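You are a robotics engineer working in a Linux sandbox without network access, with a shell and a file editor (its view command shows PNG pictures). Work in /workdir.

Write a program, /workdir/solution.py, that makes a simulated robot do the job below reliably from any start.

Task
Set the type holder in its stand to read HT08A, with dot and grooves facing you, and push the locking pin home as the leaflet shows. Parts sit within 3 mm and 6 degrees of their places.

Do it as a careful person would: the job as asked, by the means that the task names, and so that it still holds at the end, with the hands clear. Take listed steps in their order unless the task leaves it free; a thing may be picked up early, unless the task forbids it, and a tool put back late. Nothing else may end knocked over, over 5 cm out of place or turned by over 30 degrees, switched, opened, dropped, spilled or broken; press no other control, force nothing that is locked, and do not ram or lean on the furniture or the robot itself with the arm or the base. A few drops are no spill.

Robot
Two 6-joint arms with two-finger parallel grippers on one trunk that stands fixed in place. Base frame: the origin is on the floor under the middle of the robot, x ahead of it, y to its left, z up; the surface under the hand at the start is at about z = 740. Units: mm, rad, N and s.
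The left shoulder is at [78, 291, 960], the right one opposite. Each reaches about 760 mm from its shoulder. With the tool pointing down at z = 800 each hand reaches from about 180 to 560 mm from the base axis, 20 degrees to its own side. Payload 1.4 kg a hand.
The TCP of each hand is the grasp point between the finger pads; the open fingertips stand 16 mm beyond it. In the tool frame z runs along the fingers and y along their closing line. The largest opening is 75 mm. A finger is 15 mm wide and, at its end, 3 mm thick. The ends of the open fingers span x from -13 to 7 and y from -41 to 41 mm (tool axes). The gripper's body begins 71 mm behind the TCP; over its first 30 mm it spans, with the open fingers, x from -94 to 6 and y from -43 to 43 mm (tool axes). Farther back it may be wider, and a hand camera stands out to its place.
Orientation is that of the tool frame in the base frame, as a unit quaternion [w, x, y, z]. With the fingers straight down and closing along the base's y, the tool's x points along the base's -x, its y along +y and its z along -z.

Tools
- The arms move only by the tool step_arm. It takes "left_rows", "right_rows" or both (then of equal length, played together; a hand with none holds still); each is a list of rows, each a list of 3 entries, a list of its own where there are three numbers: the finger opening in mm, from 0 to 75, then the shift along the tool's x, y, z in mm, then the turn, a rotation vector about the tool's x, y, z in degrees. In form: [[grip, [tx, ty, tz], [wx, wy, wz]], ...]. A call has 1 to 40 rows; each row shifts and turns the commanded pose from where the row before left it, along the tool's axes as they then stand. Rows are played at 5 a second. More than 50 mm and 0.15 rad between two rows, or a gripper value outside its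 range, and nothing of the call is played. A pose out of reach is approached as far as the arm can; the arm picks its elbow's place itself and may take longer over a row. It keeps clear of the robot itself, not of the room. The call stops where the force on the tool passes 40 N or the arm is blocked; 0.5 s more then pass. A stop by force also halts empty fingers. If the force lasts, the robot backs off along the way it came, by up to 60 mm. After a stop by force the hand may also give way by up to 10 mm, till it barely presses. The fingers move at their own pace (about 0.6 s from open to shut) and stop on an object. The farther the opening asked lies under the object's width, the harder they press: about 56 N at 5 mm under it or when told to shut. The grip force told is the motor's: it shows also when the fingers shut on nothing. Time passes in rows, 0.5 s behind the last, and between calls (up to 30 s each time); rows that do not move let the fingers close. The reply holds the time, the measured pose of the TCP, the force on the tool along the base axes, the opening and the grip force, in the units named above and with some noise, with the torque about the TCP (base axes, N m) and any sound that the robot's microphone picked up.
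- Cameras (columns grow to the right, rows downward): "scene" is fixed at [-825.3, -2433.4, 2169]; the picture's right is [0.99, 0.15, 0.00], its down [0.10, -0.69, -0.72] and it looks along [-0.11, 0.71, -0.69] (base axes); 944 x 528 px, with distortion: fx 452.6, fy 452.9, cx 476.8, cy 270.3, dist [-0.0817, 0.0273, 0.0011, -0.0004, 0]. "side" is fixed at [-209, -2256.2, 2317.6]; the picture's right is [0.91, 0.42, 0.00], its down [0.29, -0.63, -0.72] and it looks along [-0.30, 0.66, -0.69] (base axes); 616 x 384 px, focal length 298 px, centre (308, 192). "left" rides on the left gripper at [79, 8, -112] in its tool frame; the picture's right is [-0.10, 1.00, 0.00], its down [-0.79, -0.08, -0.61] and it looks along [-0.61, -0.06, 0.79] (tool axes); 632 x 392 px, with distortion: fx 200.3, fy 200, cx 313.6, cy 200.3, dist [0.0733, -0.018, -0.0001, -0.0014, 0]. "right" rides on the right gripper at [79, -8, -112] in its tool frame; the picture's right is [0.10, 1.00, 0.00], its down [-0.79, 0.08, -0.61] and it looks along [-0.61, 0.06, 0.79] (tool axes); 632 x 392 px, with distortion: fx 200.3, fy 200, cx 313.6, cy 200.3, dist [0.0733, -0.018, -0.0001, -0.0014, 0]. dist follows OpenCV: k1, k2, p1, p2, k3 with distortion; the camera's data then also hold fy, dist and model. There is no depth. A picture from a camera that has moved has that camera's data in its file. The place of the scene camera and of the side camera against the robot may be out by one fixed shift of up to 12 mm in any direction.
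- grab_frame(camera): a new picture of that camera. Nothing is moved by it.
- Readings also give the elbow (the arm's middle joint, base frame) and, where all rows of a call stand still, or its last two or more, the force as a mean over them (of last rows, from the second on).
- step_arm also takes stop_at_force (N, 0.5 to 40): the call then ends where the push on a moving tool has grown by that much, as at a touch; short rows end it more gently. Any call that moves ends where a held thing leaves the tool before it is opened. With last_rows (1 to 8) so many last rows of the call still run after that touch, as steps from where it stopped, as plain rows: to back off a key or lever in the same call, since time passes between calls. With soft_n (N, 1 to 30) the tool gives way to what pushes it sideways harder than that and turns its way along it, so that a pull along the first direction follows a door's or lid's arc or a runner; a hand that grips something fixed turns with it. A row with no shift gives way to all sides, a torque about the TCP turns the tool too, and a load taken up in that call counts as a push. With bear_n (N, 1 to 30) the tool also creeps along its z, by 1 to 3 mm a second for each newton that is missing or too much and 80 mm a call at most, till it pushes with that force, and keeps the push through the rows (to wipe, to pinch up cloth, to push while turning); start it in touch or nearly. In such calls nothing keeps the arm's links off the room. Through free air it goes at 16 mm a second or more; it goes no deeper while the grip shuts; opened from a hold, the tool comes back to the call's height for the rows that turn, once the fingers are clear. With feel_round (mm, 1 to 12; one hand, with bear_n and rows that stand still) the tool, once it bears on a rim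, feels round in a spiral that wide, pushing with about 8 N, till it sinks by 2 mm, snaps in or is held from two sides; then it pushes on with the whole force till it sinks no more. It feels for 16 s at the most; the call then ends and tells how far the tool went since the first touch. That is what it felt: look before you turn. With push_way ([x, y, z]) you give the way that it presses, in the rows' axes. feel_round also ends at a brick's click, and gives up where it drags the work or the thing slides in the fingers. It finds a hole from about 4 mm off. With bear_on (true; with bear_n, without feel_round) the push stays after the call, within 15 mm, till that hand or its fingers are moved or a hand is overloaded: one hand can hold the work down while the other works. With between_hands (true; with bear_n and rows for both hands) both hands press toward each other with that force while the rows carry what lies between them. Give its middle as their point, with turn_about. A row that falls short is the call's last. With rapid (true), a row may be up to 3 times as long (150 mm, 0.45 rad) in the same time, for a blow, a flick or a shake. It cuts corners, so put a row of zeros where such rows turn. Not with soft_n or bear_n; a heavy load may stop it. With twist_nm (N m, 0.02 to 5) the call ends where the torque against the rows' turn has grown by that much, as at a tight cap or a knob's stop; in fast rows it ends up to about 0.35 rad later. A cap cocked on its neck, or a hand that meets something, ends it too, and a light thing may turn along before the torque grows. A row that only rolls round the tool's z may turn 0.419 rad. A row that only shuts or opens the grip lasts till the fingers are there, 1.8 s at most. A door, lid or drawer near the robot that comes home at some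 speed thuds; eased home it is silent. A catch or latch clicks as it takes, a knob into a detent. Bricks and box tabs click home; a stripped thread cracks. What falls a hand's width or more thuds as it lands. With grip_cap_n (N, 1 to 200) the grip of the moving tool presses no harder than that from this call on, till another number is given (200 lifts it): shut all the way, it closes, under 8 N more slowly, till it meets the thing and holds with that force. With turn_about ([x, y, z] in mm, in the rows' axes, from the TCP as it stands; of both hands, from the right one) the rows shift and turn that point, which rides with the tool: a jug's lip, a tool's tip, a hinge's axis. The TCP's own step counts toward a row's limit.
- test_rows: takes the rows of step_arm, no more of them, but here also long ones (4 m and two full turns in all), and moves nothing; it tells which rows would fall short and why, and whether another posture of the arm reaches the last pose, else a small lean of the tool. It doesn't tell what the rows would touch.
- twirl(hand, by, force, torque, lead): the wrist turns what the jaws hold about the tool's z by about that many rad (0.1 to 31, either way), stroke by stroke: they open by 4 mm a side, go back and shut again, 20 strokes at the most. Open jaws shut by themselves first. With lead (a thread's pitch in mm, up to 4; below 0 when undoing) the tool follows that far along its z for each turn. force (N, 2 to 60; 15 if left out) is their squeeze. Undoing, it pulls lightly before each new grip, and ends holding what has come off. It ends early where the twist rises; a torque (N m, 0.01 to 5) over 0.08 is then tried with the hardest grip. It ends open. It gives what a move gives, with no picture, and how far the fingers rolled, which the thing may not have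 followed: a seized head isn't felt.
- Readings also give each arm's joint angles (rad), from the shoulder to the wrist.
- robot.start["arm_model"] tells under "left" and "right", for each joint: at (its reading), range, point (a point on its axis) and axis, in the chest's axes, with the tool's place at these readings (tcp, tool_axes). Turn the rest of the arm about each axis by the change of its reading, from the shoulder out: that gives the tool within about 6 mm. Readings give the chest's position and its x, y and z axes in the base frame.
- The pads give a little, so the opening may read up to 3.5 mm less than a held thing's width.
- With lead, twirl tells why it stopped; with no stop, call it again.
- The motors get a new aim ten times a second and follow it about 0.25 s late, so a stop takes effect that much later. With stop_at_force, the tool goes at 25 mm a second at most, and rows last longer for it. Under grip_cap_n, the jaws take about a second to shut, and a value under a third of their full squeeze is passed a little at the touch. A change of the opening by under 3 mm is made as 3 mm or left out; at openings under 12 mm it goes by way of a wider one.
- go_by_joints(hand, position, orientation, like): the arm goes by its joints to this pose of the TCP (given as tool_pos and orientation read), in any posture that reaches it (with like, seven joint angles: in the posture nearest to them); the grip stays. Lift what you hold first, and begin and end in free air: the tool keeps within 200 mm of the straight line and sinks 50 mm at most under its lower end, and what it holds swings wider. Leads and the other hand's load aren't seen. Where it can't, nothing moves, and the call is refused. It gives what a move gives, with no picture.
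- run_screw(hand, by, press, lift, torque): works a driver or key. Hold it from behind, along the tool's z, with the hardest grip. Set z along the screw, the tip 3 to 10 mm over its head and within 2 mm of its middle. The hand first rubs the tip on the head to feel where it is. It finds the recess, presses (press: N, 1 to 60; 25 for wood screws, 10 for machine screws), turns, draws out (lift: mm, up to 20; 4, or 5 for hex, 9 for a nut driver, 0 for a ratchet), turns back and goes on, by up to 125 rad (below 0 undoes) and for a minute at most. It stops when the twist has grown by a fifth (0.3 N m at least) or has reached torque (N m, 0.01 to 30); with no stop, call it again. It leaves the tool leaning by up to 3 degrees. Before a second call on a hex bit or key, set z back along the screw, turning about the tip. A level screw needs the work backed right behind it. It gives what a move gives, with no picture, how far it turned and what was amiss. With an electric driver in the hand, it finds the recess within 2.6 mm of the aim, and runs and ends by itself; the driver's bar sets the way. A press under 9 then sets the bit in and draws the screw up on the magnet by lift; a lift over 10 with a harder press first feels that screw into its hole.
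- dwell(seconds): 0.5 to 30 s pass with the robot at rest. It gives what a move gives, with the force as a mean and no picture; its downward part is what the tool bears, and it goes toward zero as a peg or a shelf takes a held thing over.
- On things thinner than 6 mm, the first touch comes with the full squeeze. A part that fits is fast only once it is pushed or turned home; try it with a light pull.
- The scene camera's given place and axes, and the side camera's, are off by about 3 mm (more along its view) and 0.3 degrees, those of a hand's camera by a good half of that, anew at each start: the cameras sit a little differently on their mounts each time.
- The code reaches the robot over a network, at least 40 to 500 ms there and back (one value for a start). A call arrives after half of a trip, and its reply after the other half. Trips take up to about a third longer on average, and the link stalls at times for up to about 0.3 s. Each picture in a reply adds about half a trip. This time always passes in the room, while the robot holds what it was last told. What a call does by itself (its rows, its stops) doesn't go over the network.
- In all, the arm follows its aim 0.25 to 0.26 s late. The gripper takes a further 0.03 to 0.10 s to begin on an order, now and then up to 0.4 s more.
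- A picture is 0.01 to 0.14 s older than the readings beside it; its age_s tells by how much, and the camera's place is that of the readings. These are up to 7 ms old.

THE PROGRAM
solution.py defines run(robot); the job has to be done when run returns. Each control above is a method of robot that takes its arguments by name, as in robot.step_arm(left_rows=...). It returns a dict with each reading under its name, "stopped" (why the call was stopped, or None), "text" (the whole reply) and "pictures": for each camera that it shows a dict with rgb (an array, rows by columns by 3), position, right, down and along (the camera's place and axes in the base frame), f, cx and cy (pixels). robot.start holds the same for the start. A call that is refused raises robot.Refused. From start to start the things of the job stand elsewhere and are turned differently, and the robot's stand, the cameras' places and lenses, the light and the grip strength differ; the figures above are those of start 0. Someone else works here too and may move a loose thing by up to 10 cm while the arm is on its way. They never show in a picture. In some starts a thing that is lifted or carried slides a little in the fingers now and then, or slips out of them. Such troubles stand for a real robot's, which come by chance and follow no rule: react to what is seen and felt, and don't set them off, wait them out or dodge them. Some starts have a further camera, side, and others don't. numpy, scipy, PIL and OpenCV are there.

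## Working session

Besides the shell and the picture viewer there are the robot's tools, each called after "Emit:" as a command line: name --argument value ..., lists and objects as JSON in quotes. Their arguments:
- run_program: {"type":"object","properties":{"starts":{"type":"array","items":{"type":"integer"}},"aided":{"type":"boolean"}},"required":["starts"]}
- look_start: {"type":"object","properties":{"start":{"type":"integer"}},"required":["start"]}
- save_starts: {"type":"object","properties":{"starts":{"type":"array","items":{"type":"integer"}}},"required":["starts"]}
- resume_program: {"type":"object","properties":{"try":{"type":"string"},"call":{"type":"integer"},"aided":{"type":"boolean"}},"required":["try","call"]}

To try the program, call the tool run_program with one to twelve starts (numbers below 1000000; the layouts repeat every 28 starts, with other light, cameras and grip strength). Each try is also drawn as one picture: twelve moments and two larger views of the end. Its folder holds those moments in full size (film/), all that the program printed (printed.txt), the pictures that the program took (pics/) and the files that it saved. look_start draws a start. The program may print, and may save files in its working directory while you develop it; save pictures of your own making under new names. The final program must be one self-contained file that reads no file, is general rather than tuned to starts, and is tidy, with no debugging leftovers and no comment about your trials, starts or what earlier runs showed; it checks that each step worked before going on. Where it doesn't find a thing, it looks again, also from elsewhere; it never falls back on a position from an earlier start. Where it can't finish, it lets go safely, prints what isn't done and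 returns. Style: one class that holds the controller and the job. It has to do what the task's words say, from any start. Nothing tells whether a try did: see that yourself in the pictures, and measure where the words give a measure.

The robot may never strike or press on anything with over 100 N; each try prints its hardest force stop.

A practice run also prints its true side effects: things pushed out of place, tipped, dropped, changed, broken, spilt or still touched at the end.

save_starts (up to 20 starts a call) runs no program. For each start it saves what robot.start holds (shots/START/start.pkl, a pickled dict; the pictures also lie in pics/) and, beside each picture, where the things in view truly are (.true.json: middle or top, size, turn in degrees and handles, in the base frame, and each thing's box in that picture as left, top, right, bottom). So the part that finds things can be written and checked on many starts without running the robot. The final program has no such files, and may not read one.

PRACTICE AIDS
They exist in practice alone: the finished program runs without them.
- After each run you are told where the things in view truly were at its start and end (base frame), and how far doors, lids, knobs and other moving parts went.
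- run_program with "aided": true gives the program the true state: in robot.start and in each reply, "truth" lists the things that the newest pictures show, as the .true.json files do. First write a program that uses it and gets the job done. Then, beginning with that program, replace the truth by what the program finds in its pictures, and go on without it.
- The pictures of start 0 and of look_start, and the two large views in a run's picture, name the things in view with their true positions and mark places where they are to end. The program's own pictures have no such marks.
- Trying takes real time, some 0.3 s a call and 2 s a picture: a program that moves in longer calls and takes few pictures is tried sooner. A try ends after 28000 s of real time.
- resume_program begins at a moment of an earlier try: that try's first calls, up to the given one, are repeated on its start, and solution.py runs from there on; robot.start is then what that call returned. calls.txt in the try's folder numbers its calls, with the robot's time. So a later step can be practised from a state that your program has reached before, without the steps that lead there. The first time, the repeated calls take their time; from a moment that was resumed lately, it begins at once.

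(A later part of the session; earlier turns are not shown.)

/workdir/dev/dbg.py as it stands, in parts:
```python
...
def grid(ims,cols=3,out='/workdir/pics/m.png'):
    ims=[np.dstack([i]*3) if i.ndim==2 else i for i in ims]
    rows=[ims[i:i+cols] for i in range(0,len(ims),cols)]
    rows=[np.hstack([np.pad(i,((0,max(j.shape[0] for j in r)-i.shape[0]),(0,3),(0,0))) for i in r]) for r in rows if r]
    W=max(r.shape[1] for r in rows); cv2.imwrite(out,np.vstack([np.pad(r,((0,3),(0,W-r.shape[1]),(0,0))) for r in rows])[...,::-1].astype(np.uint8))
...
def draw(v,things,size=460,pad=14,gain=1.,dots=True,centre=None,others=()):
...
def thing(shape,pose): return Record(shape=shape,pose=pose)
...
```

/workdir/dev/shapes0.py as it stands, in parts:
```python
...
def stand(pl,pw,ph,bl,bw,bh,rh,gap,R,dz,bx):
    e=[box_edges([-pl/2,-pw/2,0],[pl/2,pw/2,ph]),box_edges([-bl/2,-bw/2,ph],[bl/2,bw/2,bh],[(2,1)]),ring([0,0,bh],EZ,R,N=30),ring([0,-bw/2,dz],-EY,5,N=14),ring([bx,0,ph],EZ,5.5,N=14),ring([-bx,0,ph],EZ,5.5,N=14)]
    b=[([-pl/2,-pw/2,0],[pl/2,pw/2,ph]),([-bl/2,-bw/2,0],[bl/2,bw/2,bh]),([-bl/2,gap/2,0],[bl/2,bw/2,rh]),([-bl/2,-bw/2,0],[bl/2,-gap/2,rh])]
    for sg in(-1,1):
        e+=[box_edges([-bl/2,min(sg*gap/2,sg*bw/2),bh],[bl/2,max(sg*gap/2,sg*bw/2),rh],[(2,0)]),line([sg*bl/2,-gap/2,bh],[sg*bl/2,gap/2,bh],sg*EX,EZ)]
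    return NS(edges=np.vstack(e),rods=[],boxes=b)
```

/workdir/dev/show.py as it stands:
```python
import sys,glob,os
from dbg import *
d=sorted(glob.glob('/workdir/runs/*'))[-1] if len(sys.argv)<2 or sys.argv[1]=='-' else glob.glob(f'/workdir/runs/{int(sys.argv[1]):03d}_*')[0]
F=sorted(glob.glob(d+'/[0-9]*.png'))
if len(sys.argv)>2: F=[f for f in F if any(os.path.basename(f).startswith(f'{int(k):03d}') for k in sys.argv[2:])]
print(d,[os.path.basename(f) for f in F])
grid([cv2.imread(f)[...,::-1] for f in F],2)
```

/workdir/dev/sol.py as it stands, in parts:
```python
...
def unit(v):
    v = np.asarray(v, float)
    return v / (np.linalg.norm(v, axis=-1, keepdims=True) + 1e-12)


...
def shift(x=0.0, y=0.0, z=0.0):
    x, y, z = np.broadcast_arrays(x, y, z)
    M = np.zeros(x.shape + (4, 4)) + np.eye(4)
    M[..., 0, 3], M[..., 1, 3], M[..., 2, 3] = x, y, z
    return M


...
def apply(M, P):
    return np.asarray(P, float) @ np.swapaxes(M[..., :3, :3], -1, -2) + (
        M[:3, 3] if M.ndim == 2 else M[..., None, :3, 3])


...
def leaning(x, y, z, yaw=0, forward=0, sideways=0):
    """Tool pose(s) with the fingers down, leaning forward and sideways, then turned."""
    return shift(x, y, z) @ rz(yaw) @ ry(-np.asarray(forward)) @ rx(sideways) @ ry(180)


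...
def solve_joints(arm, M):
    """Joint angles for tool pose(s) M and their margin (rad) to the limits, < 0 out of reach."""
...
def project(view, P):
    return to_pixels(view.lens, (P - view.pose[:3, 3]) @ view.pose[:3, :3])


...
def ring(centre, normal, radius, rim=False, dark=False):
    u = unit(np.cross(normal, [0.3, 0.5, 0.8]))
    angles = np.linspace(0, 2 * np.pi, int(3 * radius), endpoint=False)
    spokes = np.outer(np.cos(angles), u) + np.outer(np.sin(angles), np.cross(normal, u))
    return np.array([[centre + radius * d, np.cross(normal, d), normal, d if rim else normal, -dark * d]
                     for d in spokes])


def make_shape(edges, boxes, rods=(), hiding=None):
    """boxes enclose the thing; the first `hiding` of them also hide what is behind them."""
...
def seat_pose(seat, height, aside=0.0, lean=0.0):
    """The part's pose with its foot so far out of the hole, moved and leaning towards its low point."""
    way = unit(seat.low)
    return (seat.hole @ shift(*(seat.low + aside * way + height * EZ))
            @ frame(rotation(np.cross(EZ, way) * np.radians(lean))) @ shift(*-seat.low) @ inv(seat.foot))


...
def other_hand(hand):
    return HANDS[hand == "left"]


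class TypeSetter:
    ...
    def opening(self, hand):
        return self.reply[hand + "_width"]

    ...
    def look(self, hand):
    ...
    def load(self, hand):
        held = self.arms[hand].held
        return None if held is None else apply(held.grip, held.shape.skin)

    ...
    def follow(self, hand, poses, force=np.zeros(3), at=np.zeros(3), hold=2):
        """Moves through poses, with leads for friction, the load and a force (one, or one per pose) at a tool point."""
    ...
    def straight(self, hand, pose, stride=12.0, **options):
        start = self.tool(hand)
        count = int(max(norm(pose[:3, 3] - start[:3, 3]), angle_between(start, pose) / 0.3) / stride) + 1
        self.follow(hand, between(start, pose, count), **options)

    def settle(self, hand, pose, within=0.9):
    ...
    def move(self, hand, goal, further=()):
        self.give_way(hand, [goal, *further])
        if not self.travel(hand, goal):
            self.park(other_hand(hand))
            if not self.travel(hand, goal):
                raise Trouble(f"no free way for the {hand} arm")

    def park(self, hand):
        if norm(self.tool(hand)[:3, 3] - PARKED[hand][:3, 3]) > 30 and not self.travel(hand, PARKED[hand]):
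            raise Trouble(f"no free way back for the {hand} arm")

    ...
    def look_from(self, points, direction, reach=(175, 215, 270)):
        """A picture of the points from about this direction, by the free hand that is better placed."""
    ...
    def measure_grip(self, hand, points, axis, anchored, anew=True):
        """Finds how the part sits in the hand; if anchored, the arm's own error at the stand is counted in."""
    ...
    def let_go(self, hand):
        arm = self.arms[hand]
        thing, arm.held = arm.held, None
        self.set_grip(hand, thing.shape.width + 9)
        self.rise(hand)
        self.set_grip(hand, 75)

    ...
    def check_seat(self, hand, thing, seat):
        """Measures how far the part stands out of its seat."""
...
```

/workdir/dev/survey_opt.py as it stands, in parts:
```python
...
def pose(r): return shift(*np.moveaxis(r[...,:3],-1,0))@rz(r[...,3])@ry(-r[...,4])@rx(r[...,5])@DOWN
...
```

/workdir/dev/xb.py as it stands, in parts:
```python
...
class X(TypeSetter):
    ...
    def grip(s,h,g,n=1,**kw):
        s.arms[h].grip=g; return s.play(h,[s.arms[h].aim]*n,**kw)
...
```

Emit:
resume_program --try "034_start11" --call 315

```text
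start 11: the program ran to its end; ended at 691 s after 63 calls; force stops 0; side effects: type pin is still touched; picture: runs/037_start11/film.png
truly, at the start (base frame, mm): type holder middle [246.0, 131.0, 773.0], turned -101.0 degrees; figure eight type middle [392.0, 35.0, 761.0], turned 123.0 degrees; letter a type middle [576.0, 87.0, 761.0], turned 143.0 degrees; letter h type middle [309.0, 288.0, 761.0], turned 126.0 degrees; figure zero type middle [441.0, 230.0, 761.0], turned -141.0 degrees; letter t type middle [549.0, 4.0, 761.0], turned -138.0 degrees; locking pin middle [281.0, -115.0, 745.0], turned -4.0 degrees; pin rest middle [350.0, -45.0, 752.0], turned -90.0 degrees; letter v type middle [317.0, 219.0, 767.0], turned -90.0 degrees; letter x type middle [317.0, 127.0, 767.0], turned -90.0 degrees; letter m type middle [363.0, 173.0, 767.0], turned -90.0 degrees; medium collet middle [315.0, -215.0, 760.0], turned -90.0 degrees; type block middle [340.0, 150.0, 748.0], turned -90.0 degrees; chuck body middle [405.0, -218.0, 779.0], turned -90.0 degrees; small collet middle [315.0, -280.0, 760.0], turned -90.0 degrees; chuck body middle [475.0, -218.0, 779.0], turned -90.0 degrees
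truly, at the end (base frame, mm): type holder middle [470.0, 100.0, 784.0], turned -90.0 degrees; figure eight type middle [469.0, 83.0, 818.0], turned -91.0 degrees; letter a type middle [469.0, 66.0, 818.0], turned -91.0 degrees; letter h type middle [470.0, 133.0, 818.0], turned -90.0 degrees; figure zero type middle [469.0, 100.0, 818.0], turned -91.0 degrees; locking pin middle [463.0, -12.0, 804.0], turned -91.0 degrees; letter m type middle [363.0, 173.0, 767.0], turned -90.0 degrees; letter x type middle [317.0, 127.0, 767.0], turned -90.0 degrees; type block middle [340.0, 150.0, 748.0], turned -90.0 degrees; pin rest middle [350.0, -45.0, 752.0], turned -90.0 degrees; letter v type middle [317.0, 219.0, 767.0], turned -90.0 degrees; chuck body middle [475.0, -218.0, 779.0], turned -90.0 degrees; chuck block middle [475.0, -218.0, 755.0], turned -90.0 degrees; chuck body middle [405.0, -218.0, 779.0], turned -90.0 degrees; chuck body middle [545.0, -218.0, 779.0], turned -90.0 degrees; holder block middle [500.0, 250.0, 759.0], turned -90.0 degrees
```

```bash
cd /workdir; ./L | tail -16; python3 dev/show.py
```

```text
[319 t590]   place a0.49 n105 [ 0.5 -1.6  0.  -0.   0.   0.8]
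[321 t592]   place a0.43 n105 [-0.   0.9  0.1  0.   0.  -0.2]
[328 t606]   ONE VIEW
[328 t606]   grip w12.2 a0.56 anch [0.0] slip [-1.5 -0.3  5.7  0.  -1.2 -0.6] corr [-0.7  0.  -0.1 -0.   0.2 -0. ]
[336 t617] plan pin left c25.1 o30 [12. -0.  2.] x[ 0.9 -0.  -0.5] z[-0.5  0.  -0.9] rest [528.02 -60.   747.66] [  0.   -2.9 180. ]
[338 t626]   place a0.40 n102 [-0.9  2.7  0.1 -0.1 -0.  -0.4]
[340 t628]   place a0.42 n99 [-0.8  1.6  0.1  0.  -0.   0. ]
[349 t645]   grip w12.2 a0.62 anch [0.0, 0.0] slip [-4.7 -0.2  8.9 -0.1  0.5 -0.2] corr [-0.3  0.1 -0.5 -0.1  0.1  0.1]
[359 t660] plan pin right c9.1 o30 [12. -0.  2.] x[ 0.9 -0.  -0.5] z[-0.5  0.  -0.9] low [0. 0. 0.]
[363 t669]   place a0.54 n102 [-1.6  1.9 -0.1 -0.   0.  -0.3]
[365 t670]   place a0.50 n100 [-1.   2.5 -0.1  0.   0.   0.2]
w 12.2 [456.75  52.16 806.68] [ 17.52  89.73 -73.01]
[375 t689]   grip w12.2 a0.55 anch [0.67, 0.54] slip [-0.5 -0.   0.6 -0.1 -0.4 -0.3] corr [-0.   0.  -2.1  0.5  0.  -0. ]
[378 t691]   grip w12.2 a0.50 anch [0.64, 0.54] slip [ 0.1 -0.  -0.4  0.  -0.2  0. ] corr [ 0.4 -0.9 -2.2  0.5 -0.   0. ]
[378 t691] == CK pinheld
[378 t691] end 40
/workdir/runs/037_start11 ['328_grip.png', '349_grip.png', '375_grip.png', '378_grip.png']
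```

View /workdir/pics/m.png

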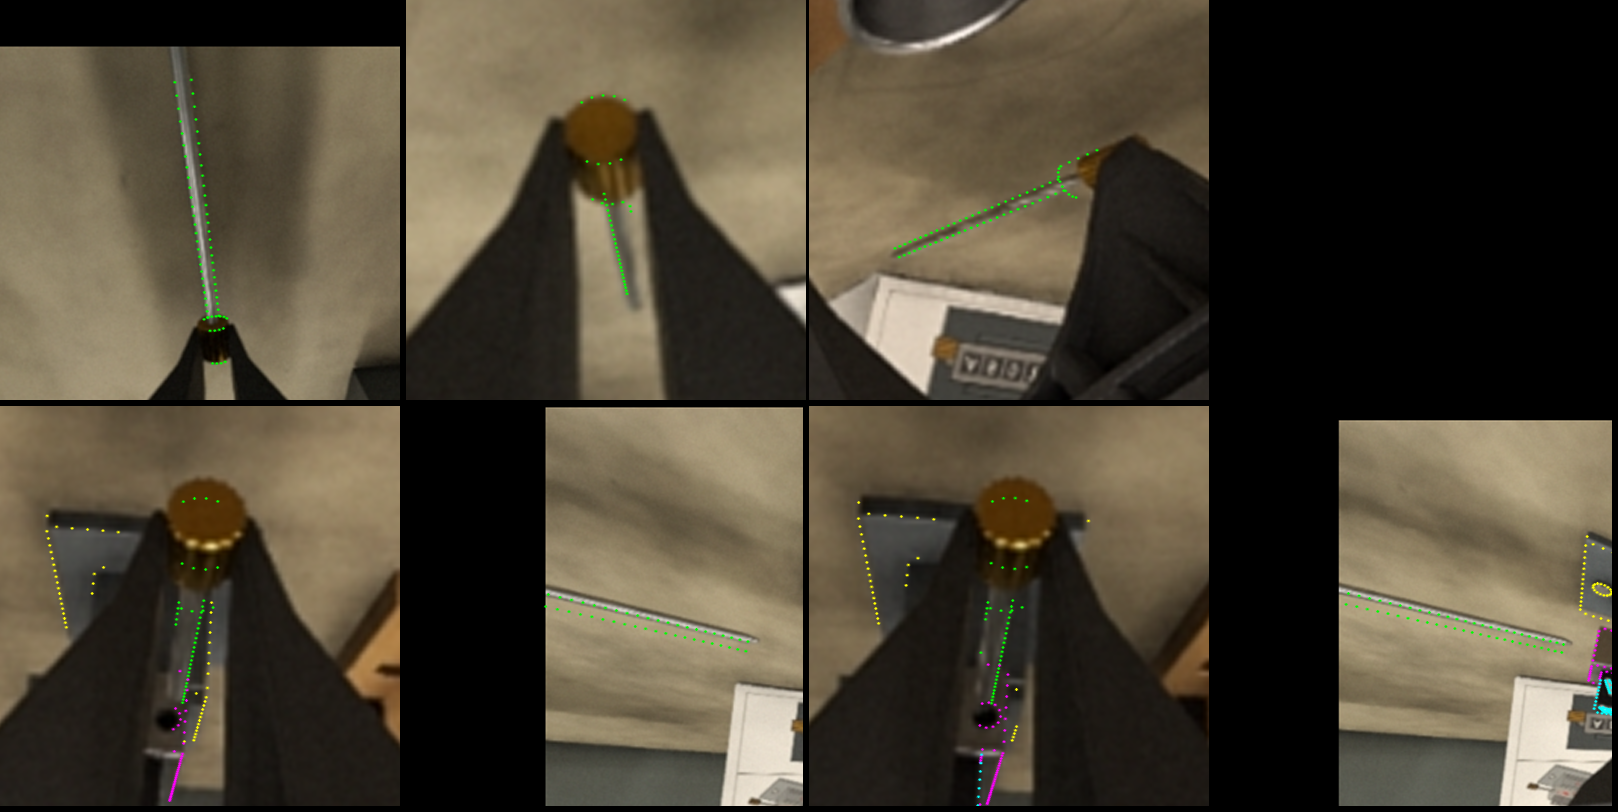

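```bash
cd /workdir; cat > dev/todo.py <<'E'
T=j.parts['pin']; st=j.st; hand=st.hand; seat=st.seat; grip=j.g
def tool(h,dx,dz): return shift(dx,0,dz)@seat_pose(seat,h)@inv(grip)
def at(): P=j.tool(hand)@grip@seat.foot; return P[:3,3]-seat.hole[:3,3]
for dx,dz in [(0,z) for z in (-2,0,1.5,3,4.5,6,8)]+[(x,3) for x in (-4,-2.5,-1,1,2.5,4)]:
    j.straight(hand,tool(2,dx,dz),4); j.settle(hand,tool(2,dx,dz),0.6); a=at()
    j.straight(hand,tool(-16,dx,dz),3,hold=3); b=at()
    print(dx,dz,f1(a),f1(b),f1(j.reply[hand+'_ft_force']))
    j.straight(hand,tool(2,dx,dz),6)
E
```

```text
(no output)
```

Emit:
resume_program --try "037_start11" --call 378

```text
start 11: the program ran to its end; ended at 805 s after 87 calls; force stops 0; side effects: type pin is still touched; picture: runs/038_start11/film.png
truly, at the start (base frame, mm): type holder middle [246.0, 131.0, 773.0], turned -101.0 degrees; figure eight type middle [392.0, 35.0, 761.0], turned 123.0 degrees; letter a type middle [576.0, 87.0, 761.0], turned 143.0 degrees; letter h type middle [309.0, 288.0, 761.0], turned 126.0 degrees; figure zero type middle [441.0, 230.0, 761.0], turned -141.0 degrees; letter t type middle [549.0, 4.0, 761.0], turned -138.0 degrees; locking pin middle [281.0, -115.0, 745.0], turned -4.0 degrees; pin rest middle [350.0, -45.0, 752.0], turned -90.0 degrees; letter v type middle [317.0, 219.0, 767.0], turned -90.0 degrees; letter x type middle [317.0, 127.0, 767.0], turned -90.0 degrees; letter m type middle [363.0, 173.0, 767.0], turned -90.0 degrees; medium collet middle [315.0, -215.0, 760.0], turned -90.0 degrees; type block middle [340.0, 150.0, 748.0], turned -90.0 degrees; chuck body middle [405.0, -218.0, 779.0], turned -90.0 degrees; small collet middle [315.0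, -280.0, 760.0], turned -90.0 degrees; chuck body middle [475.0, -218.0, 779.0], turned -90.0 degrees
truly, at the end (base frame, mm): type holder middle [470.0, 101.0, 784.0], turned -91.0 degrees; figure eight type middle [470.0, 84.0, 818.0], turned -91.0 degrees; letter a type middle [470.0, 67.0, 818.0], turned -91.0 degrees; letter h type middle [470.0, 134.0, 818.0], turned -90.0 degrees; figure zero type middle [470.0, 101.0, 818.0], turned -91.0 degrees; locking pin middle [463.0, -7.0, 805.0], turned -91.0 degrees; letter m type middle [363.0, 173.0, 767.0], turned -90.0 degrees; letter x type middle [317.0, 127.0, 767.0], turned -90.0 degrees; type block middle [340.0, 150.0, 748.0], turned -90.0 degrees; pin rest middle [350.0, -45.0, 752.0], turned -90.0 degrees; letter v type middle [317.0, 219.0, 767.0], turned -90.0 degrees; chuck body middle [475.0, -218.0, 779.0], turned -90.0 degrees; chuck block middle [475.0, -218.0, 755.0], turned -90.0 degrees; chuck body middle [405.0, -218.0, 779.0], turned -90.0 degrees; chuck body middle [545.0, -218.0, 779.0], turned -90.0 degrees; holder block middle [500.0, 250.0, 759.0], turned -90.0 degrees
```

```bash
cd /workdir; ./L | tail -16
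```

```text
runs/038_start11
resume 690.9 /workdir/dev/ck/run/11_690.6.pkl
0 -2 [ 0.5 -1.9 -1.7] [-1.4  6.8 -6.9] [-4.7 -5.8  1.8]
0 0 [ 0.6 -1.9  0.2] [ 0.2 15.5  2.5] [-3.8 -2.7  0.8]
0 1.5 [-0.6 -1.9  1.9] [ 0.8 16.2  3.6] [-5.  -2.6 -0.3]
0 3 [-0.7 -1.9  2.5] [ 0.3 16.7  2.8] [-5.5 -2.6 -0.8]
0 4.5 [-0.1 -1.7  4.3] [ 0.7 13.8  3.9] [-5.6 -1.7 -0.1]
0 6 [-0.4 -1.8  6.5] [ 0.5 11.7  4.1] [-5.4 -3.3  0.2]
0 8 [ 2.1  0.  11.2] [2.2 6.9 3.3] [-4.7 -5.4  0.6]
-4 3 [-4.  -2.   3.2] [-0.7 14.3  3.8] [-4.1 -2.2 -0.8]
-2.5 3 [-3.1 -2.2  3.6] [-0.7 12.4  3.7] [-4.8 -2.7 -0.3]
-1 3 [-0.9 -2.2  3.1] [ 0.9 17.2  3.6] [-4.5 -3.3 -1.2]
1 3 [ 1.1 -2.   3.3] [2.4 6.8 1.1] [-4.6 -6.   0.9]
2.5 3 [ 2.6 -1.8  3.1] [ 1.3 17.1  3.2] [-4.3 -3.6  1. ]
4 3 [ 4.  -2.3  1.6] [ 4.8  6.6 -0.4] [-5.6 -5.5  1.4]
[465 t805] end 36
```

```bash
cd /workdir; cat > dev/todo.py <<'E'
T=j.parts['pin']; st=j.st; hand=st.hand; seat=st.seat; grip=j.g; axis=seat.hole[:3,2]
def tool(h,dx=0,dz=3): return shift(dx,0,dz)@seat_pose(seat,h)@inv(grip)
def at(): P=j.tool(hand)@grip@seat.foot; return P[:3,3]-seat.hole[:3,3]
j.straight(hand,tool(2),4); j.settle(hand,tool(2),0.6)
h=2; push=0
for k in range(22):
    goal=max(h-8,-98)
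    j.follow(hand,[tool(x) for x in np.linspace(h,goal,4)[1:]],-push*axis,apply(grip,[0,0,0]))
    a=at(); h=-a[1]; print(k,f'goal {goal:.1f} push {push:.1f}',f1(a),f1(j.reply[hand+'_ft_force']),j.opening(hand))
    push=np.clip(push+0.45*(h-goal-1),0,22)
j.follow(hand,[j.tool(hand)]); print(f1(at()))
j.measure_grip(hand,[seat.hole[:3,3]+4*axis],axis,True)
j.let_go(hand); j.check_seat(hand,T,seat)
E
```

```text
(no output)
```

Emit:
resume_program --try "037_start11" --call 378

```text
start 11: the program ran to its end; ended at 737 s after 31 calls; force stops 0; side effects: none; picture: runs/039_start11/film.png
truly, at the start (base frame, mm): type holder middle [246.0, 131.0, 773.0], turned -101.0 degrees; figure eight type middle [392.0, 35.0, 761.0], turned 123.0 degrees; letter a type middle [576.0, 87.0, 761.0], turned 143.0 degrees; letter h type middle [309.0, 288.0, 761.0], turned 126.0 degrees; figure zero type middle [441.0, 230.0, 761.0], turned -141.0 degrees; letter t type middle [549.0, 4.0, 761.0], turned -138.0 degrees; locking pin middle [281.0, -115.0, 745.0], turned -4.0 degrees; pin rest middle [350.0, -45.0, 752.0], turned -90.0 degrees; letter v type middle [317.0, 219.0, 767.0], turned -90.0 degrees; letter x type middle [317.0, 127.0, 767.0], turned -90.0 degrees; letter m type middle [363.0, 173.0, 767.0], turned -90.0 degrees; medium collet middle [315.0, -215.0, 760.0], turned -90.0 degrees; type block middle [340.0, 150.0, 748.0], turned -90.0 degrees; chuck body middle [405.0, -218.0, 779.0], turned -90.0 degrees; small collet middle [315.0, -280.0, 760.0], turned -90.0 degrees; chuck body middle [475.0, -218.0, 779.0], turned -90.0 degrees
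truly, at the end (base frame, mm): type holder middle [470.0, 101.0, 784.0], turned -90.0 degrees; figure eight type middle [470.0, 84.0, 818.0], turned -91.0 degrees; letter a type middle [469.0, 67.0, 818.0], turned -91.0 degrees; letter h type middle [470.0, 134.0, 818.0], turned -90.0 degrees; figure zero type middle [470.0, 101.0, 818.0], turned -91.0 degrees; letter t type middle [470.0, 118.0, 818.0], turned -90.0 degrees; locking pin middle [462.0, 88.0, 805.0], turned -91.0 degrees; letter m type middle [363.0, 173.0, 767.0], turned -90.0 degrees; letter x type middle [317.0, 127.0, 767.0], turned -90.0 degrees; type block middle [340.0, 150.0, 748.0], turned -90.0 degrees; letter v type middle [317.0, 219.0, 767.0], turned -90.0 degrees; pin rest middle [350.0, -45.0, 752.0], turned -90.0 degrees; holder block middle [500.0, 250.0, 759.0], turned -90.0 degrees; chuck body middle [475.0, -218.0, 779.0], turned -90.0 degrees; chuck block middle [475.0, -218.0, 755.0], turned -90.0 degrees; chuck body middle [545.0, -218.0, 779.0], turned -90.0 degrees
```

```bash
cd /workdir; ./L | tail -32; python3 dev/show.py
```

```text
runs/039_start11
resume 690.9 /workdir/dev/ck/run/11_690.6.pkl
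0 goal -6.0 push 0.0 [-0.7  6.3  2.3] [-3.9 -1.9 -0.3] 12.2
1 goal -14.3 push 0.0 [-0.4 14.2  3.2] [-4.5 -2.2 -0.4] 12.2
2 goal -22.2 push 0.0 [-0.4 21.8  2.3] [-5.  -2.8  0.2] 12.2
3 goal -29.8 push 0.0 [-0.  29.6  2.8] [-4.9 -2.7 -0.6] 12.2
4 goal -37.6 push 0.0 [ 0.  37.5  2.9] [-5.3 -2.3  0.4] 12.2
5 goal -45.5 push 0.0 [-0.1 45.4  2.8] [-4.8 -1.9 -0.4] 12.2
6 goal -53.4 push 0.0 [-0.1 53.9  2.5] [-5.6 -3.8  0. ] 12.2
7 goal -61.9 push 0.0 [ 0.1 61.5  3.1] [-2.2 -1.5  0.2] 12.2
8 goal -69.5 push 0.0 [ 0.3 69.8  2.6] [-5.  -3.6 -0.4] 12.2
9 goal -77.8 push 0.0 [ 0.1 75.1  2.1] [-4.8 -5.8  1.1] 12.2
10 goal -83.1 push 0.8 [-0.6 80.2  1.9] [-5.9 -5.1  1. ] 12.2
11 goal -88.2 push 1.6 [-0.5 88.4  2. ] [-6.  -5.1 -0.9] 12.2
12 goal -96.4 push 1.1 [-0.3 94.2  1.5] [-6.1 -6.   0.9] 12.2
13 goal -98.0 push 1.6 [-0.7 94.8  1.5] [-4.8 -7.   1.7] 12.2
14 goal -98.0 push 2.6 [-0.4 95.   1.3] [-5.5 -7.7  0.6] 12.2
15 goal -98.0 push 3.5 [-0.9 94.8 -0.7] [ 3.  -3.6  4. ] 12.2
16 goal -98.0 push 4.5 [-1.  94.9 -0.5] [ 4.4 -1.4  3.8] 12.2
17 goal -98.0 push 5.4 [-0.6 95.1 -0.8] [-0.3 -5.4  0.5] 12.2
18 goal -98.0 push 6.3 [-0.5 95.5 -0.1] [-3.2 -7.1 -0.7] 12.2
19 goal -98.0 push 7.0 [ 0.  95.9  1.6] [ 4.  -3.9  3.9] 12.2
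20 goal -98.0 push 7.5 [-0.3 95.7  1.4] [ 1.1 -5.3  3. ] 12.2
21 goal -98.0 push 8.0 [-0.3 95.9  1.5] [ -4.4 -10.5   0.7] 12.2
[ 0.6 93.9  0.5]
[405 t730]   ONE VIEW
[405 t730]   grip w12.2 a0.56 anch [0.62] slip [ -7.4  -0.6  -8.1   0.3 -10.9   0.6] corr [ 1.3 -1.9 -3.9  0.5 -0.   0.1]
[409 t736]   ONE VIEW
[409 t736]   seat a0.48 proud 1.1 [ 0.4 -1.1 -0.7  0.9 -0.  -0.3] None
[409 t736] end 19
/workdir/runs/039_start11 ['405_grip.png', '409_seat.png']
```

View /workdir/pics/m.png

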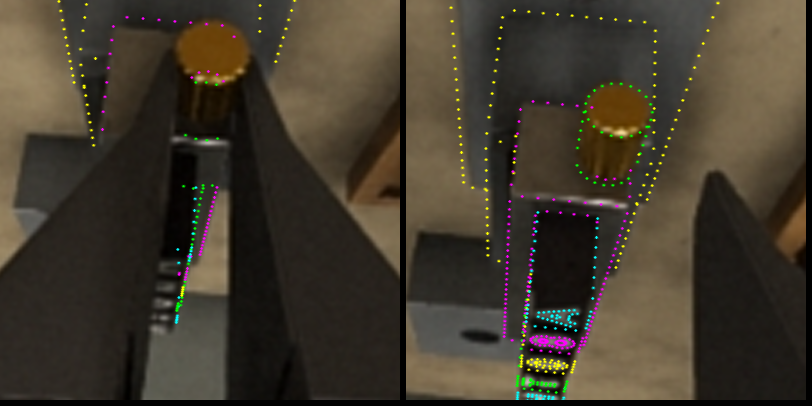

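```bash
cd /workdir; cat > dev/todo.py <<'E'
T=j.parts['pin']; st=j.st; hand=st.hand; seat=st.seat; grip=j.g; axis=seat.hole[:3,2]
def tool(h,dx=0,dz=2): return shift(dx,0,dz)@seat_pose(seat,h)@inv(grip)
def at(): P=j.tool(hand)@grip@seat.foot; return P[:3,3]-seat.hole[:3,3]
def snd(): return [l for l in j.reply['text'].split('\n') if 'ound' in l or 'lick' in l]
j.straight(hand,tool(2),4); j.settle(hand,tool(2),0.6)
j.follow(hand,[tool(x) for x in np.linspace(2,-88,30)[1:]]); print(f1(at()),snd())
for h in (-90,-92,-94,-96): j.follow(hand,[tool(h)]); print(h,f1(at()),f1(j.reply[hand+'_ft_force']),snd())
for push in (3,6,10,14,18,22,26,12,0):
    j.follow(hand,[tool(-96)]*2,-push*axis,apply(grip,[0,0,0]))
    print(f'push {push:.1f}',f1(at()),f1(j.reply[hand+'_ft_force']),j.opening(hand),snd())
j.follow(hand,[j.tool(hand)]); print(f1(at()))
j.let_go(hand); j.check_seat(hand,T,seat)
E
```

```text
(no output)
```

Emit:
resume_program --try "037_start11" --call 378

```text
start 11: the program ran to its end; ended at 716 s after 17 calls; force stops 0; side effects: type pin is still touched; type holder is still touched; picture: runs/040_start11/film.png
truly, at the start (base frame, mm): type holder middle [246.0, 131.0, 773.0], turned -101.0 degrees; figure eight type middle [392.0, 35.0, 761.0], turned 123.0 degrees; letter a type middle [576.0, 87.0, 761.0], turned 143.0 degrees; letter h type middle [309.0, 288.0, 761.0], turned 126.0 degrees; figure zero type middle [441.0, 230.0, 761.0], turned -141.0 degrees; letter t type middle [549.0, 4.0, 761.0], turned -138.0 degrees; locking pin middle [281.0, -115.0, 745.0], turned -4.0 degrees; pin rest middle [350.0, -45.0, 752.0], turned -90.0 degrees; letter v type middle [317.0, 219.0, 767.0], turned -90.0 degrees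; letter x type middle [317.0, 127.0, 767.0], turned -90.0 degrees; letter m type middle [363.0, 173.0, 767.0], turned -90.0 degrees; medium collet middle [315.0, -215.0, 760.0], turned -90.0 degrees; type block middle [340.0, 150.0, 748.0], turned -90.0 degrees; chuck body middle [405.0, -218.0, 779.0], turned -90.0 degrees; small collet middle [315.0, -280.0, 760.0], turned -90.0 degrees; chuck body middle [475.0, -218.0, 779.0], turned -90.0 degrees
truly, at the end (base frame, mm): type holder middle [470.0, 101.0, 784.0], turned -91.0 degrees; figure eight type middle [469.0, 84.0, 819.0], turned -91.0 degrees; letter a type middle [469.0, 67.0, 819.0], turned -91.0 degrees; letter h type middle [470.0, 135.0, 818.0], turned -90.0 degrees; figure zero type middle [470.0, 101.0, 819.0], turned -91.0 degrees; letter t type middle [470.0, 118.0, 819.0], turned -90.0 degrees; locking pin middle [463.0, 88.0, 806.0], turned -91.0 degrees; letter m type middle [363.0, 173.0, 767.0], turned -90.0 degrees; letter x type middle [317.0, 127.0, 767.0], turned -90.0 degrees; type block middle [340.0, 150.0, 748.0], turned -90.0 degrees; letter v type middle [317.0, 219.0, 767.0], turned -90.0 degrees; pin rest middle [350.0, -45.0, 752.0], turned -90.0 degrees; holder block middle [500.0, 250.0, 759.0], turned -90.0 degrees; chuck body middle [475.0, -218.0, 779.0], turned -90.0 degrees; chuck block middle [475.0, -218.0, 755.0], turned -90.0 degrees; chuck body middle [405.0, -218.0, 779.0], turned -90.0 degrees
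```

```bash
cd /workdir; ./L | tail -22
```

```text
-94 [ 1.  91.7  0.8] [-5.4 -4.3  0.4] []
-96 [ 1.  93.8  1.1] [-5.5 -4.8 -0.4] []
push 3.0 [ 0.8 94.4  1.2] [-5.8 -6.5  1.1] 12.2 []
push 6.0 [ 0.1 95.3  1.6] [-4.7 -8.3 -0.1] 12.2 []
push 10.0 [-0.3 96.4  2.1] [ 4.4 -5.2  2.4] 12.2 []
push 14.0 [-1.2 97.2  0.4] [ 5.5 -6.7  5.1] 12.2 []
push 18.0 [-0.9 98.   1. ] [ 6.7 -8.4  2.1] 12.2 []
[395 t716] PLAY [464.01  92.27 843.38] [-176.38   40.23  -86.12] None ['right hand out of reach, approached as far as the arm can: row 1 (row 1: the arm would meet the other arm; short by 6.0 mm and 0
Traceback (most recent call last):
  File "/workdir/dev/exp.py", line 71, in run
    try: exec(open('/workdir/dev/todo.py').read(),{**globals(),'j':j})
  File "<string>", line 9, in <module>
  File "/workdir/dev/exp.py", line 51, in follow
    super().follow(hand,poses,force,*a,**k); T=s.arms[hand].held
  File "/workdir/dev/sol.py", line 1487, in follow
    self.play(hand, aims + aims[-1:] * hold)
  File "/workdir/dev/exp.py", line 48, in play
    try: super().play(hand,aims)
  File "/workdir/dev/sol.py", line 1471, in play
    raise Trouble(f"the {hand} arm stopped short: {reply['stopped'] or 'out of reach'}")
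sol.Trouble: the right arm stopped short: out of reach
[395 t716] end 9
```

```bash
cd /workdir; cat > dev/todo.py <<'E'
T=j.parts['pin']; st=j.st; hand=st.hand; seat=st.seat; grip=j.g; axis=seat.hole[:3,2]
def tool(h,dx=0,dz=2): return shift(dx,0,dz)@seat_pose(seat,h)@inv(grip)
def at(): P=j.tool(hand)@grip@seat.foot; return P[:3,3]-seat.hole[:3,3]
def snd(): return [l for l in j.reply['text'].split('\n') if 'ound' in l or 'lick' in l]
j.park('left')
j.straight(hand,tool(2),4); j.settle(hand,tool(2),0.6)
j.follow(hand,[tool(x) for x in np.linspace(2,-88,30)[1:]]); print(f1(at()),snd())
for push in (0,6,12,18,24,30,34,20,10,4,0):
    j.follow(hand,[tool(-96)]*2,-push*axis,apply(grip,[0,0,0]))
    print(f'push {push:.1f}',f1(at()),f1(j.reply[hand+'_ft_force']),j.opening(hand),snd())
j.follow(hand,[j.tool(hand)]); print(f1(at()))
j.let_go(hand); j.park('right')
V=[j.look_from([seat.hole[:3,3]+3*axis],unit(d),(130,150,175)) for d in ([-1,0,0.3],[-0.1,0,1])]
T.pose=seat_pose(seat,-90)
H=thing(make_shape([ring(0*EX,EX,7)],[((-9,-9,-9),(9,9,9))]),T.pose)
grid([draw(v,[T,j.parts['holder']],size=500,centre=H,dots=d) for d in (0,1) for v in V],2,'999_side.png')
E
```

```text
(no output)
```

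Emit:
resume_program --try "037_start11" --call 378

```text
start 11: the program ran to its end; ended at 744 s after 29 calls; force stops 0; side effects: none; picture: runs/041_start11/film.png
truly, at the start (base frame, mm): type holder middle [246.0, 131.0, 773.0], turned -101.0 degrees; figure eight type middle [392.0, 35.0, 761.0], turned 123.0 degrees; letter a type middle [576.0, 87.0, 761.0], turned 143.0 degrees; letter h type middle [309.0, 288.0, 761.0], turned 126.0 degrees; figure zero type middle [441.0, 230.0, 761.0], turned -141.0 degrees; letter t type middle [549.0, 4.0, 761.0], turned -138.0 degrees; locking pin middle [281.0, -115.0, 745.0], turned -4.0 degrees; pin rest middle [350.0, -45.0, 752.0], turned -90.0 degrees; letter v type middle [317.0, 219.0, 767.0], turned -90.0 degrees; letter x type middle [317.0, 127.0, 767.0], turned -90.0 degrees; letter m type middle [363.0, 173.0, 767.0], turned -90.0 degrees; medium collet middle [315.0, -215.0, 760.0], turned -90.0 degrees; type block middle [340.0, 150.0, 748.0], turned -90.0 degrees; chuck body middle [405.0, -218.0, 779.0], turned -90.0 degrees; small collet middle [315.0, -280.0, 760.0], turned -90.0 degrees; chuck body middle [475.0, -218.0, 779.0], turned -90.0 degrees
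truly, at the end (base frame, mm): type holder middle [470.0, 100.0, 784.0], turned -90.0 degrees; figure eight type middle [470.0, 84.0, 818.0], turned -91.0 degrees; letter a type middle [469.0, 67.0, 818.0], turned -91.0 degrees; figure zero type middle [470.0, 101.0, 818.0], turned -91.0 degrees; locking pin middle [463.0, 88.0, 805.0], turned -91.0 degrees; pin rest middle [350.0, -45.0, 752.0], turned -90.0 degrees; letter x type middle [317.0, 127.0, 767.0], turned -90.0 degrees; type block middle [340.0, 150.0, 748.0], turned -90.0 degrees; letter m type middle [363.0, 173.0, 767.0], turned -90.0 degrees; large collet middle [315.0, -345.0, 760.0], turned -90.0 degrees; knurled nut middle [320.0, -425.0, 752.0], turned -90.0 degrees; small collet middle [315.0, -280.0, 760.0], turned -90.0 degrees; chuck body middle [405.0, -218.0, 779.0], turned -90.0 degrees; chuck body middle [475.0, -218.0, 779.0], turned -90.0 degrees; letter v type middle [317.0, 219.0, 767.0], turned -90.0 degrees; chuck block middle [475.0, -218.0, 755.0], turned -90.0 degrees
```

```bash
cd /workdir; ./L | tail -22; python3 dev/show.py
```

```text
runs/041_start11
resume 690.9 /workdir/dev/ck/run/11_690.6.pkl
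[ 0.5 88.5  2.8] []
push 0.0 [ 0.1 94.2  2.2] [-5.1 -6.4  0.6] 12.2 []
push 6.0 [ 0.2 95.8  2.4] [ 4.7 -4.1  5.3] 12.2 []
push 12.0 [-0.8 97.3  2.6] [  0.9 -10.    3.7] 12.2 []
push 18.0 [-0.9 98.4  3.1] [ -6.6 -15.7   1.6] 12.2 []
push 24.0 [ -1.9 100.    1.9] [  4.7 -13.9   4.9] 12.2 []
push 30.0 [ -1.9 101.9   5.5] [ -6.2 -23.6  -1.5] 12.2 []
push 34.0 [ -2.3 102.9   5.8] [ -0.7 -23.    2.3] 12.2 []
push 20.0 [-1.  99.2  3.2] [  2.5 -10.6   4.1] 12.2 []
push 10.0 [ 0.1 97.1  1.9] [ -6.1 -11.7   1.6] 12.2 []
push 4.0 [-0.  94.9 -0.6] [ 4.3 -0.5  6.4] 12.2 []
push 0.0 [ 0.3 93.9 -0.8] [3.9 1.8 2.9] 12.2 []
[ 0.9 94.1  0.9]
[407 t744] end 20
/workdir/runs/041_start11 ['999_side.png']
```

View /workdir/pics/m.png

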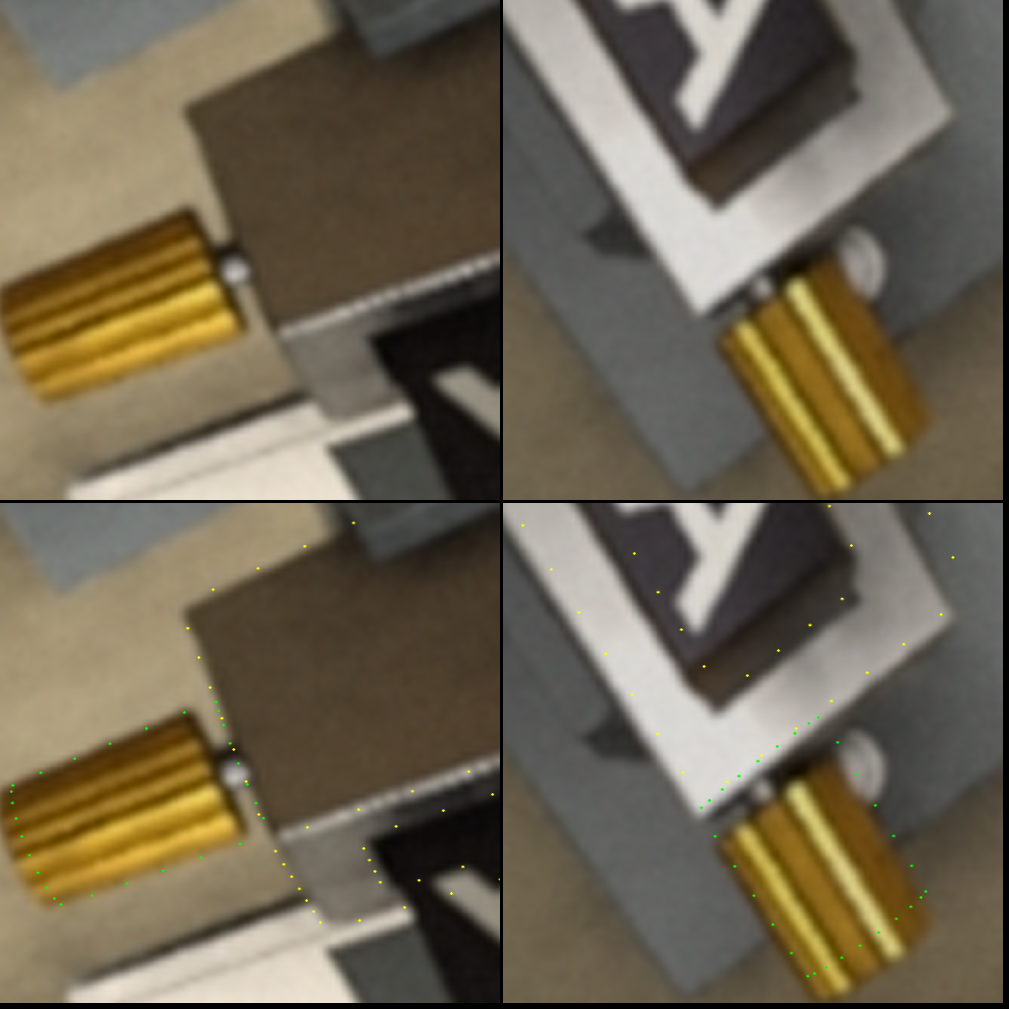

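```bash
cd /workdir; ls runs | head -20 | tr '\n' ' '; ls *.png dev/*.png 2>/dev/null; for d in runs/00[1-6]*; do echo $d $(ls $d/pics | grep -c png) $(ls $d/*.png | tr '\n' ' '); done; python3 - <<'E'
import json
d=json.load(open('/workdir/shots/11/pics/000_left.true.json')); print([k for k in d]); print(d['things'][0]); print({k:v for k,v in d.items() if k!='things'})
E
```

```text
003_start2 004_start2 005_start2 006_start2 007_start2 008_start2 009_start2 010_start11 011_start11 012_start11 013_start11 014_start11 015_start11 016_start11 017_start4 017_start7 018_start14 018_start20 018_start25 018_start3 runs/003_start2 4
runs/004_start2 14 runs/004_start2/film.png
runs/005_start2 64 runs/005_start2/film.png
runs/006_start2 4 runs/006_start2/film.png
['time_s', 'things']
{'name': 'type holder', 'centre': [246.0, 131.0, 773.0], 'size': [94.0, 27.0, 67.0], 'yaw': -101.0, 'tilt': 0, 'foot_top_z': [740.0, 807.0], 'box': [229, 73, 298, 106]}
{'time_s': 0.0}ls: cannot access 'runs/003_start2/*.png': No such file or directory
```

```bash
cd /workdir; cat > dev/todo.py <<'E'
S=j.stand.pose[:3,3]; ims=[]
for hand,p,pitch in (('left',(470,130,930),40),('left',(480,60,900),45),('right',(470,30,930),40),('right',(490,-10,880),45)):
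    for pt in (pitch,-pitch):
        M=leaning(*p,0,pt)
        if M[0,2]>0: break
    j.park(other_hand(hand))
    try: j.move(hand,M)
    except Trouble as e: print(e); continue
    v=j.look(hand); ims.append(cv2.resize(v.rgb[::-1,::-1],None,fx=1.5,fy=1.5,interpolation=cv2.INTER_CUBIC))
grid(ims,2,'999_leaf.png')
E
```

```text
(no output)
```

Emit:
resume_program --try "034_start11" --call 315

```text
start 11: the program ran to its end; ended at 603 s after 11 calls; force stops 0; side effects: none; picture: runs/042_start11/film.png
truly, at the start (base frame, mm): type holder middle [246.0, 131.0, 773.0], turned -101.0 degrees; figure eight type middle [392.0, 35.0, 761.0], turned 123.0 degrees; letter a type middle [576.0, 87.0, 761.0], turned 143.0 degrees; letter h type middle [309.0, 288.0, 761.0], turned 126.0 degrees; figure zero type middle [441.0, 230.0, 761.0], turned -141.0 degrees; letter t type middle [549.0, 4.0, 761.0], turned -138.0 degrees; locking pin middle [281.0, -115.0, 745.0], turned -4.0 degrees; pin rest middle [350.0, -45.0, 752.0], turned -90.0 degrees; letter v type middle [317.0, 219.0, 767.0], turned -90.0 degrees; letter x type middle [317.0, 127.0, 767.0], turned -90.0 degrees; letter m type middle [363.0, 173.0, 767.0], turned -90.0 degrees; medium collet middle [315.0, -215.0, 760.0], turned -90.0 degrees; type block middle [340.0, 150.0, 748.0], turned -90.0 degrees; chuck body middle [405.0, -218.0, 779.0], turned -90.0 degrees; small collet middle [315.0, -280.0, 760.0], turned -90.0 degrees; chuck body middle [475.0, -218.0, 779.0], turned -90.0 degrees
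truly, at the end (base frame, mm): type holder middle [470.0, 100.0, 784.0], turned -90.0 degrees; figure eight type middle [469.0, 83.0, 818.0], turned -91.0 degrees; letter a type middle [469.0, 66.0, 818.0], turned -91.0 degrees; letter h type middle [470.0, 133.0, 818.0], turned -90.0 degrees; figure zero type middle [469.0, 100.0, 818.0], turned -91.0 degrees; letter t type middle [470.0, 117.0, 818.0], turned -90.0 degrees; pin rest middle [350.0, -45.0, 752.0], turned -90.0 degrees; chuck body middle [475.0, -218.0, 779.0], turned -90.0 degrees; chuck body middle [545.0, -218.0, 779.0], turned -90.0 degrees; chuck block middle [475.0, -218.0, 755.0], turned -90.0 degrees; chuck body middle [405.0, -218.0, 779.0], turned -90.0 degrees; type block middle [340.0, 150.0, 748.0], turned -90.0 degrees; holder block middle [500.0, 250.0, 759.0], turned -90.0 degrees; medium collet middle [315.0, -215.0, 760.0], turned -90.0 degrees; leaflet middle [733.0, 212.0, 873.0], turned -81.0 degrees; small collet middle [315.0, -280.0, 760.0], turned -90.0 degrees
```

```bash
cd /workdir; ./L | tail -6; python3 dev/show.py
```

```text
runs/042_start11
resume 579.1 /workdir/dev/ck/run/11_578.9.pkl
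[326 t602] end 7
/workdir/runs/042_start11 ['999_leaf.png']
```

View /workdir/pics/m.png

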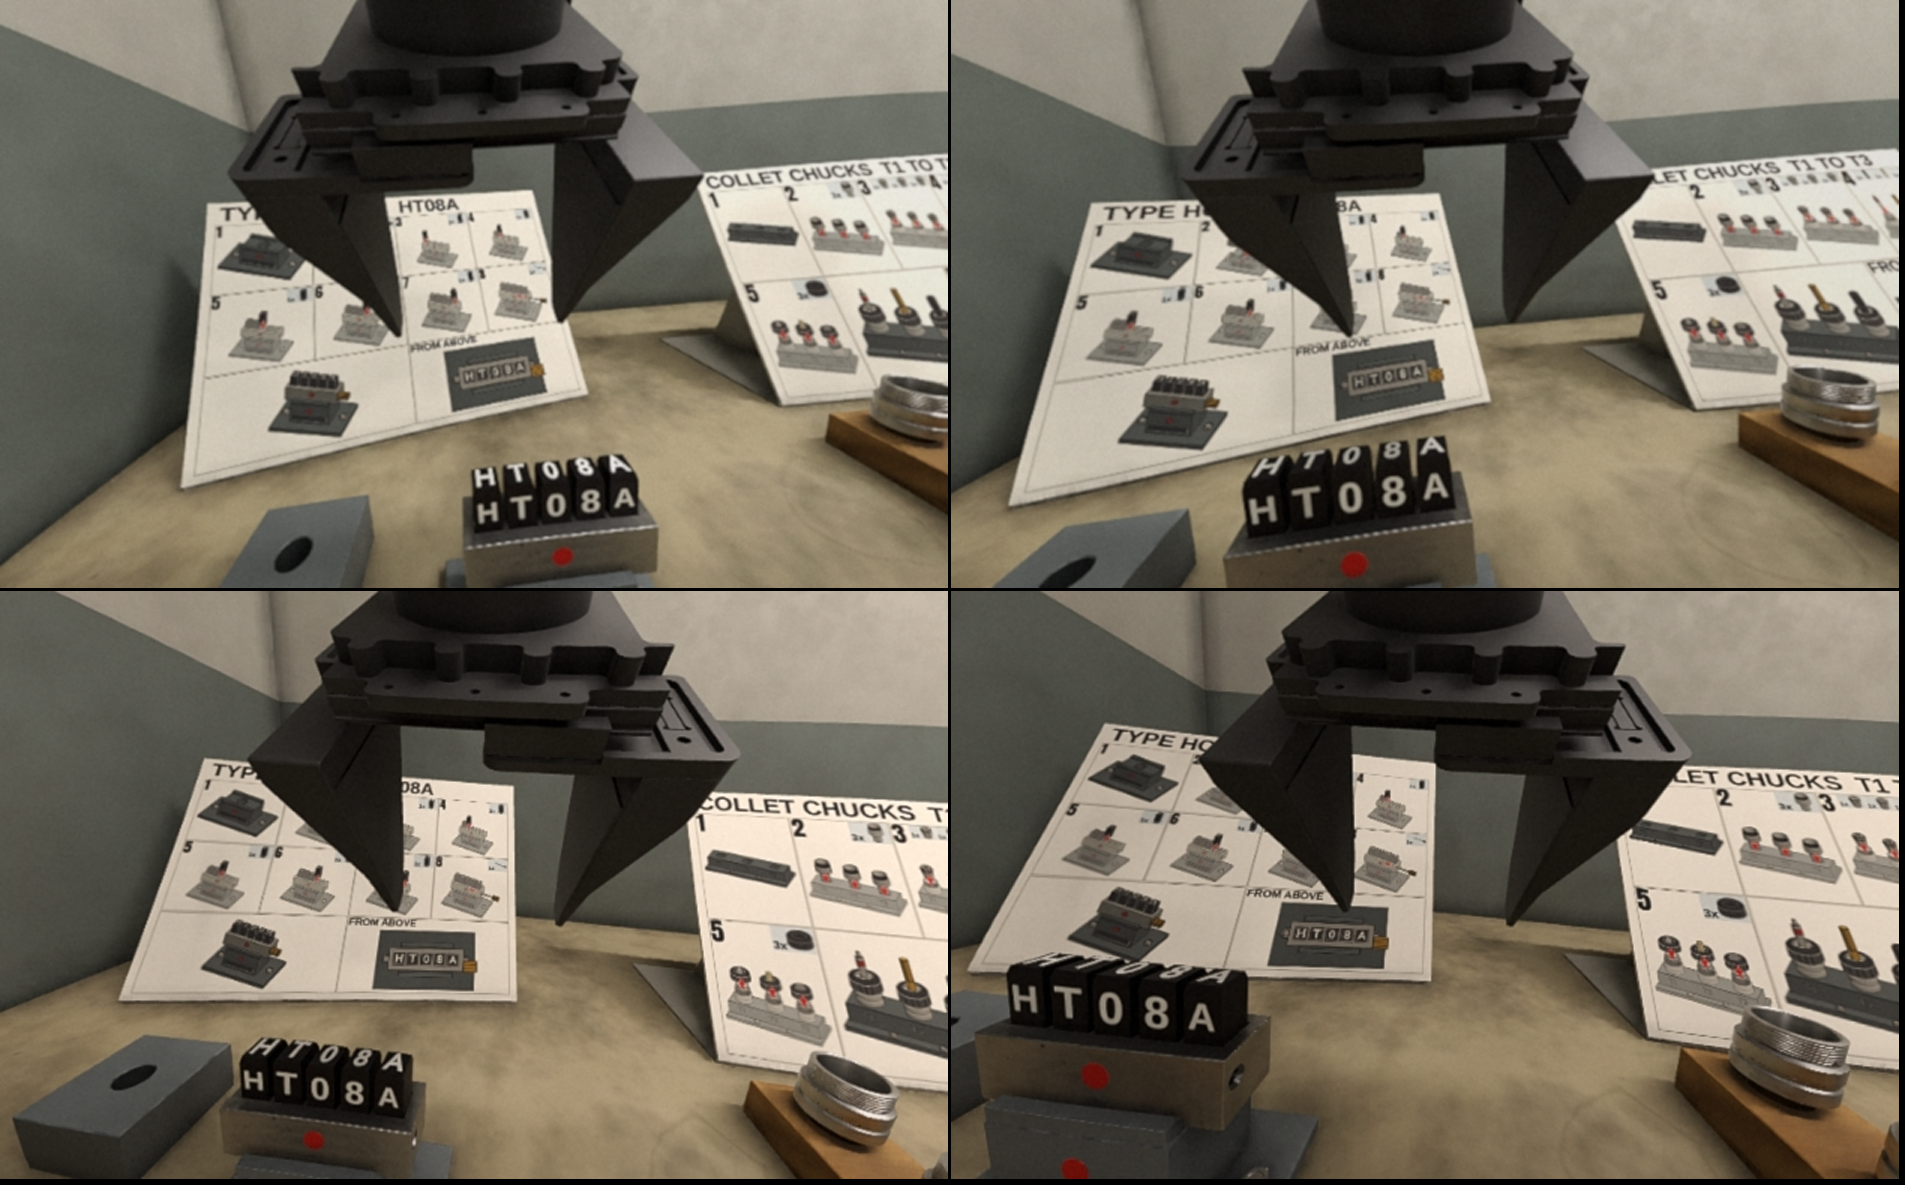

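```bash
cd /workdir; cat > dev/todo.py <<'E'
ims=[]
j.park('right')
def up(v,p,r=70,k=4):
    u=project(v,np.array([p],float))[0]; W=np.array([[-k,0,k*(r+u[0])],[0,-k,k*(r+u[1])]]); return cv2.warpAffine(v.rgb,W,(2*r*k,2*r*k),flags=cv2.INTER_CUBIC)
P=[690,130,785]
for M in (leaning(600,135,850,0,25),leaning(620,135,835,0,25),leaning(635,135,815,0,30)):
    print(M[:3,2],solve_joints(j.arms['left'],M)[1])
    if M[0,2]<0: M=M@ry(2*np.degrees(np.arcsin(M[0,2])))
    print(M[:3,2],solve_joints(j.arms['left'],M)[1])
    try:
        if not ims: j.move('left',shift(-30,0,40)@M)
        j.straight('left',M)
    except Trouble as e: print(e); continue
    v=j.look('left'); ims.append(up(v,P,90,3))
j.straight('left',shift(-40,0,70)@j.tool('left'))
H=j.parts['holder']; p=apply(H.pose,[-49,-8,-10.7])
v=j.look_from([p],unit([-0.3,1,0.4]),(130,175)); ims.append(up(v,p,45,6))
grid(ims,2,'999_leaf.png')
E
```

```text
(no output)
```

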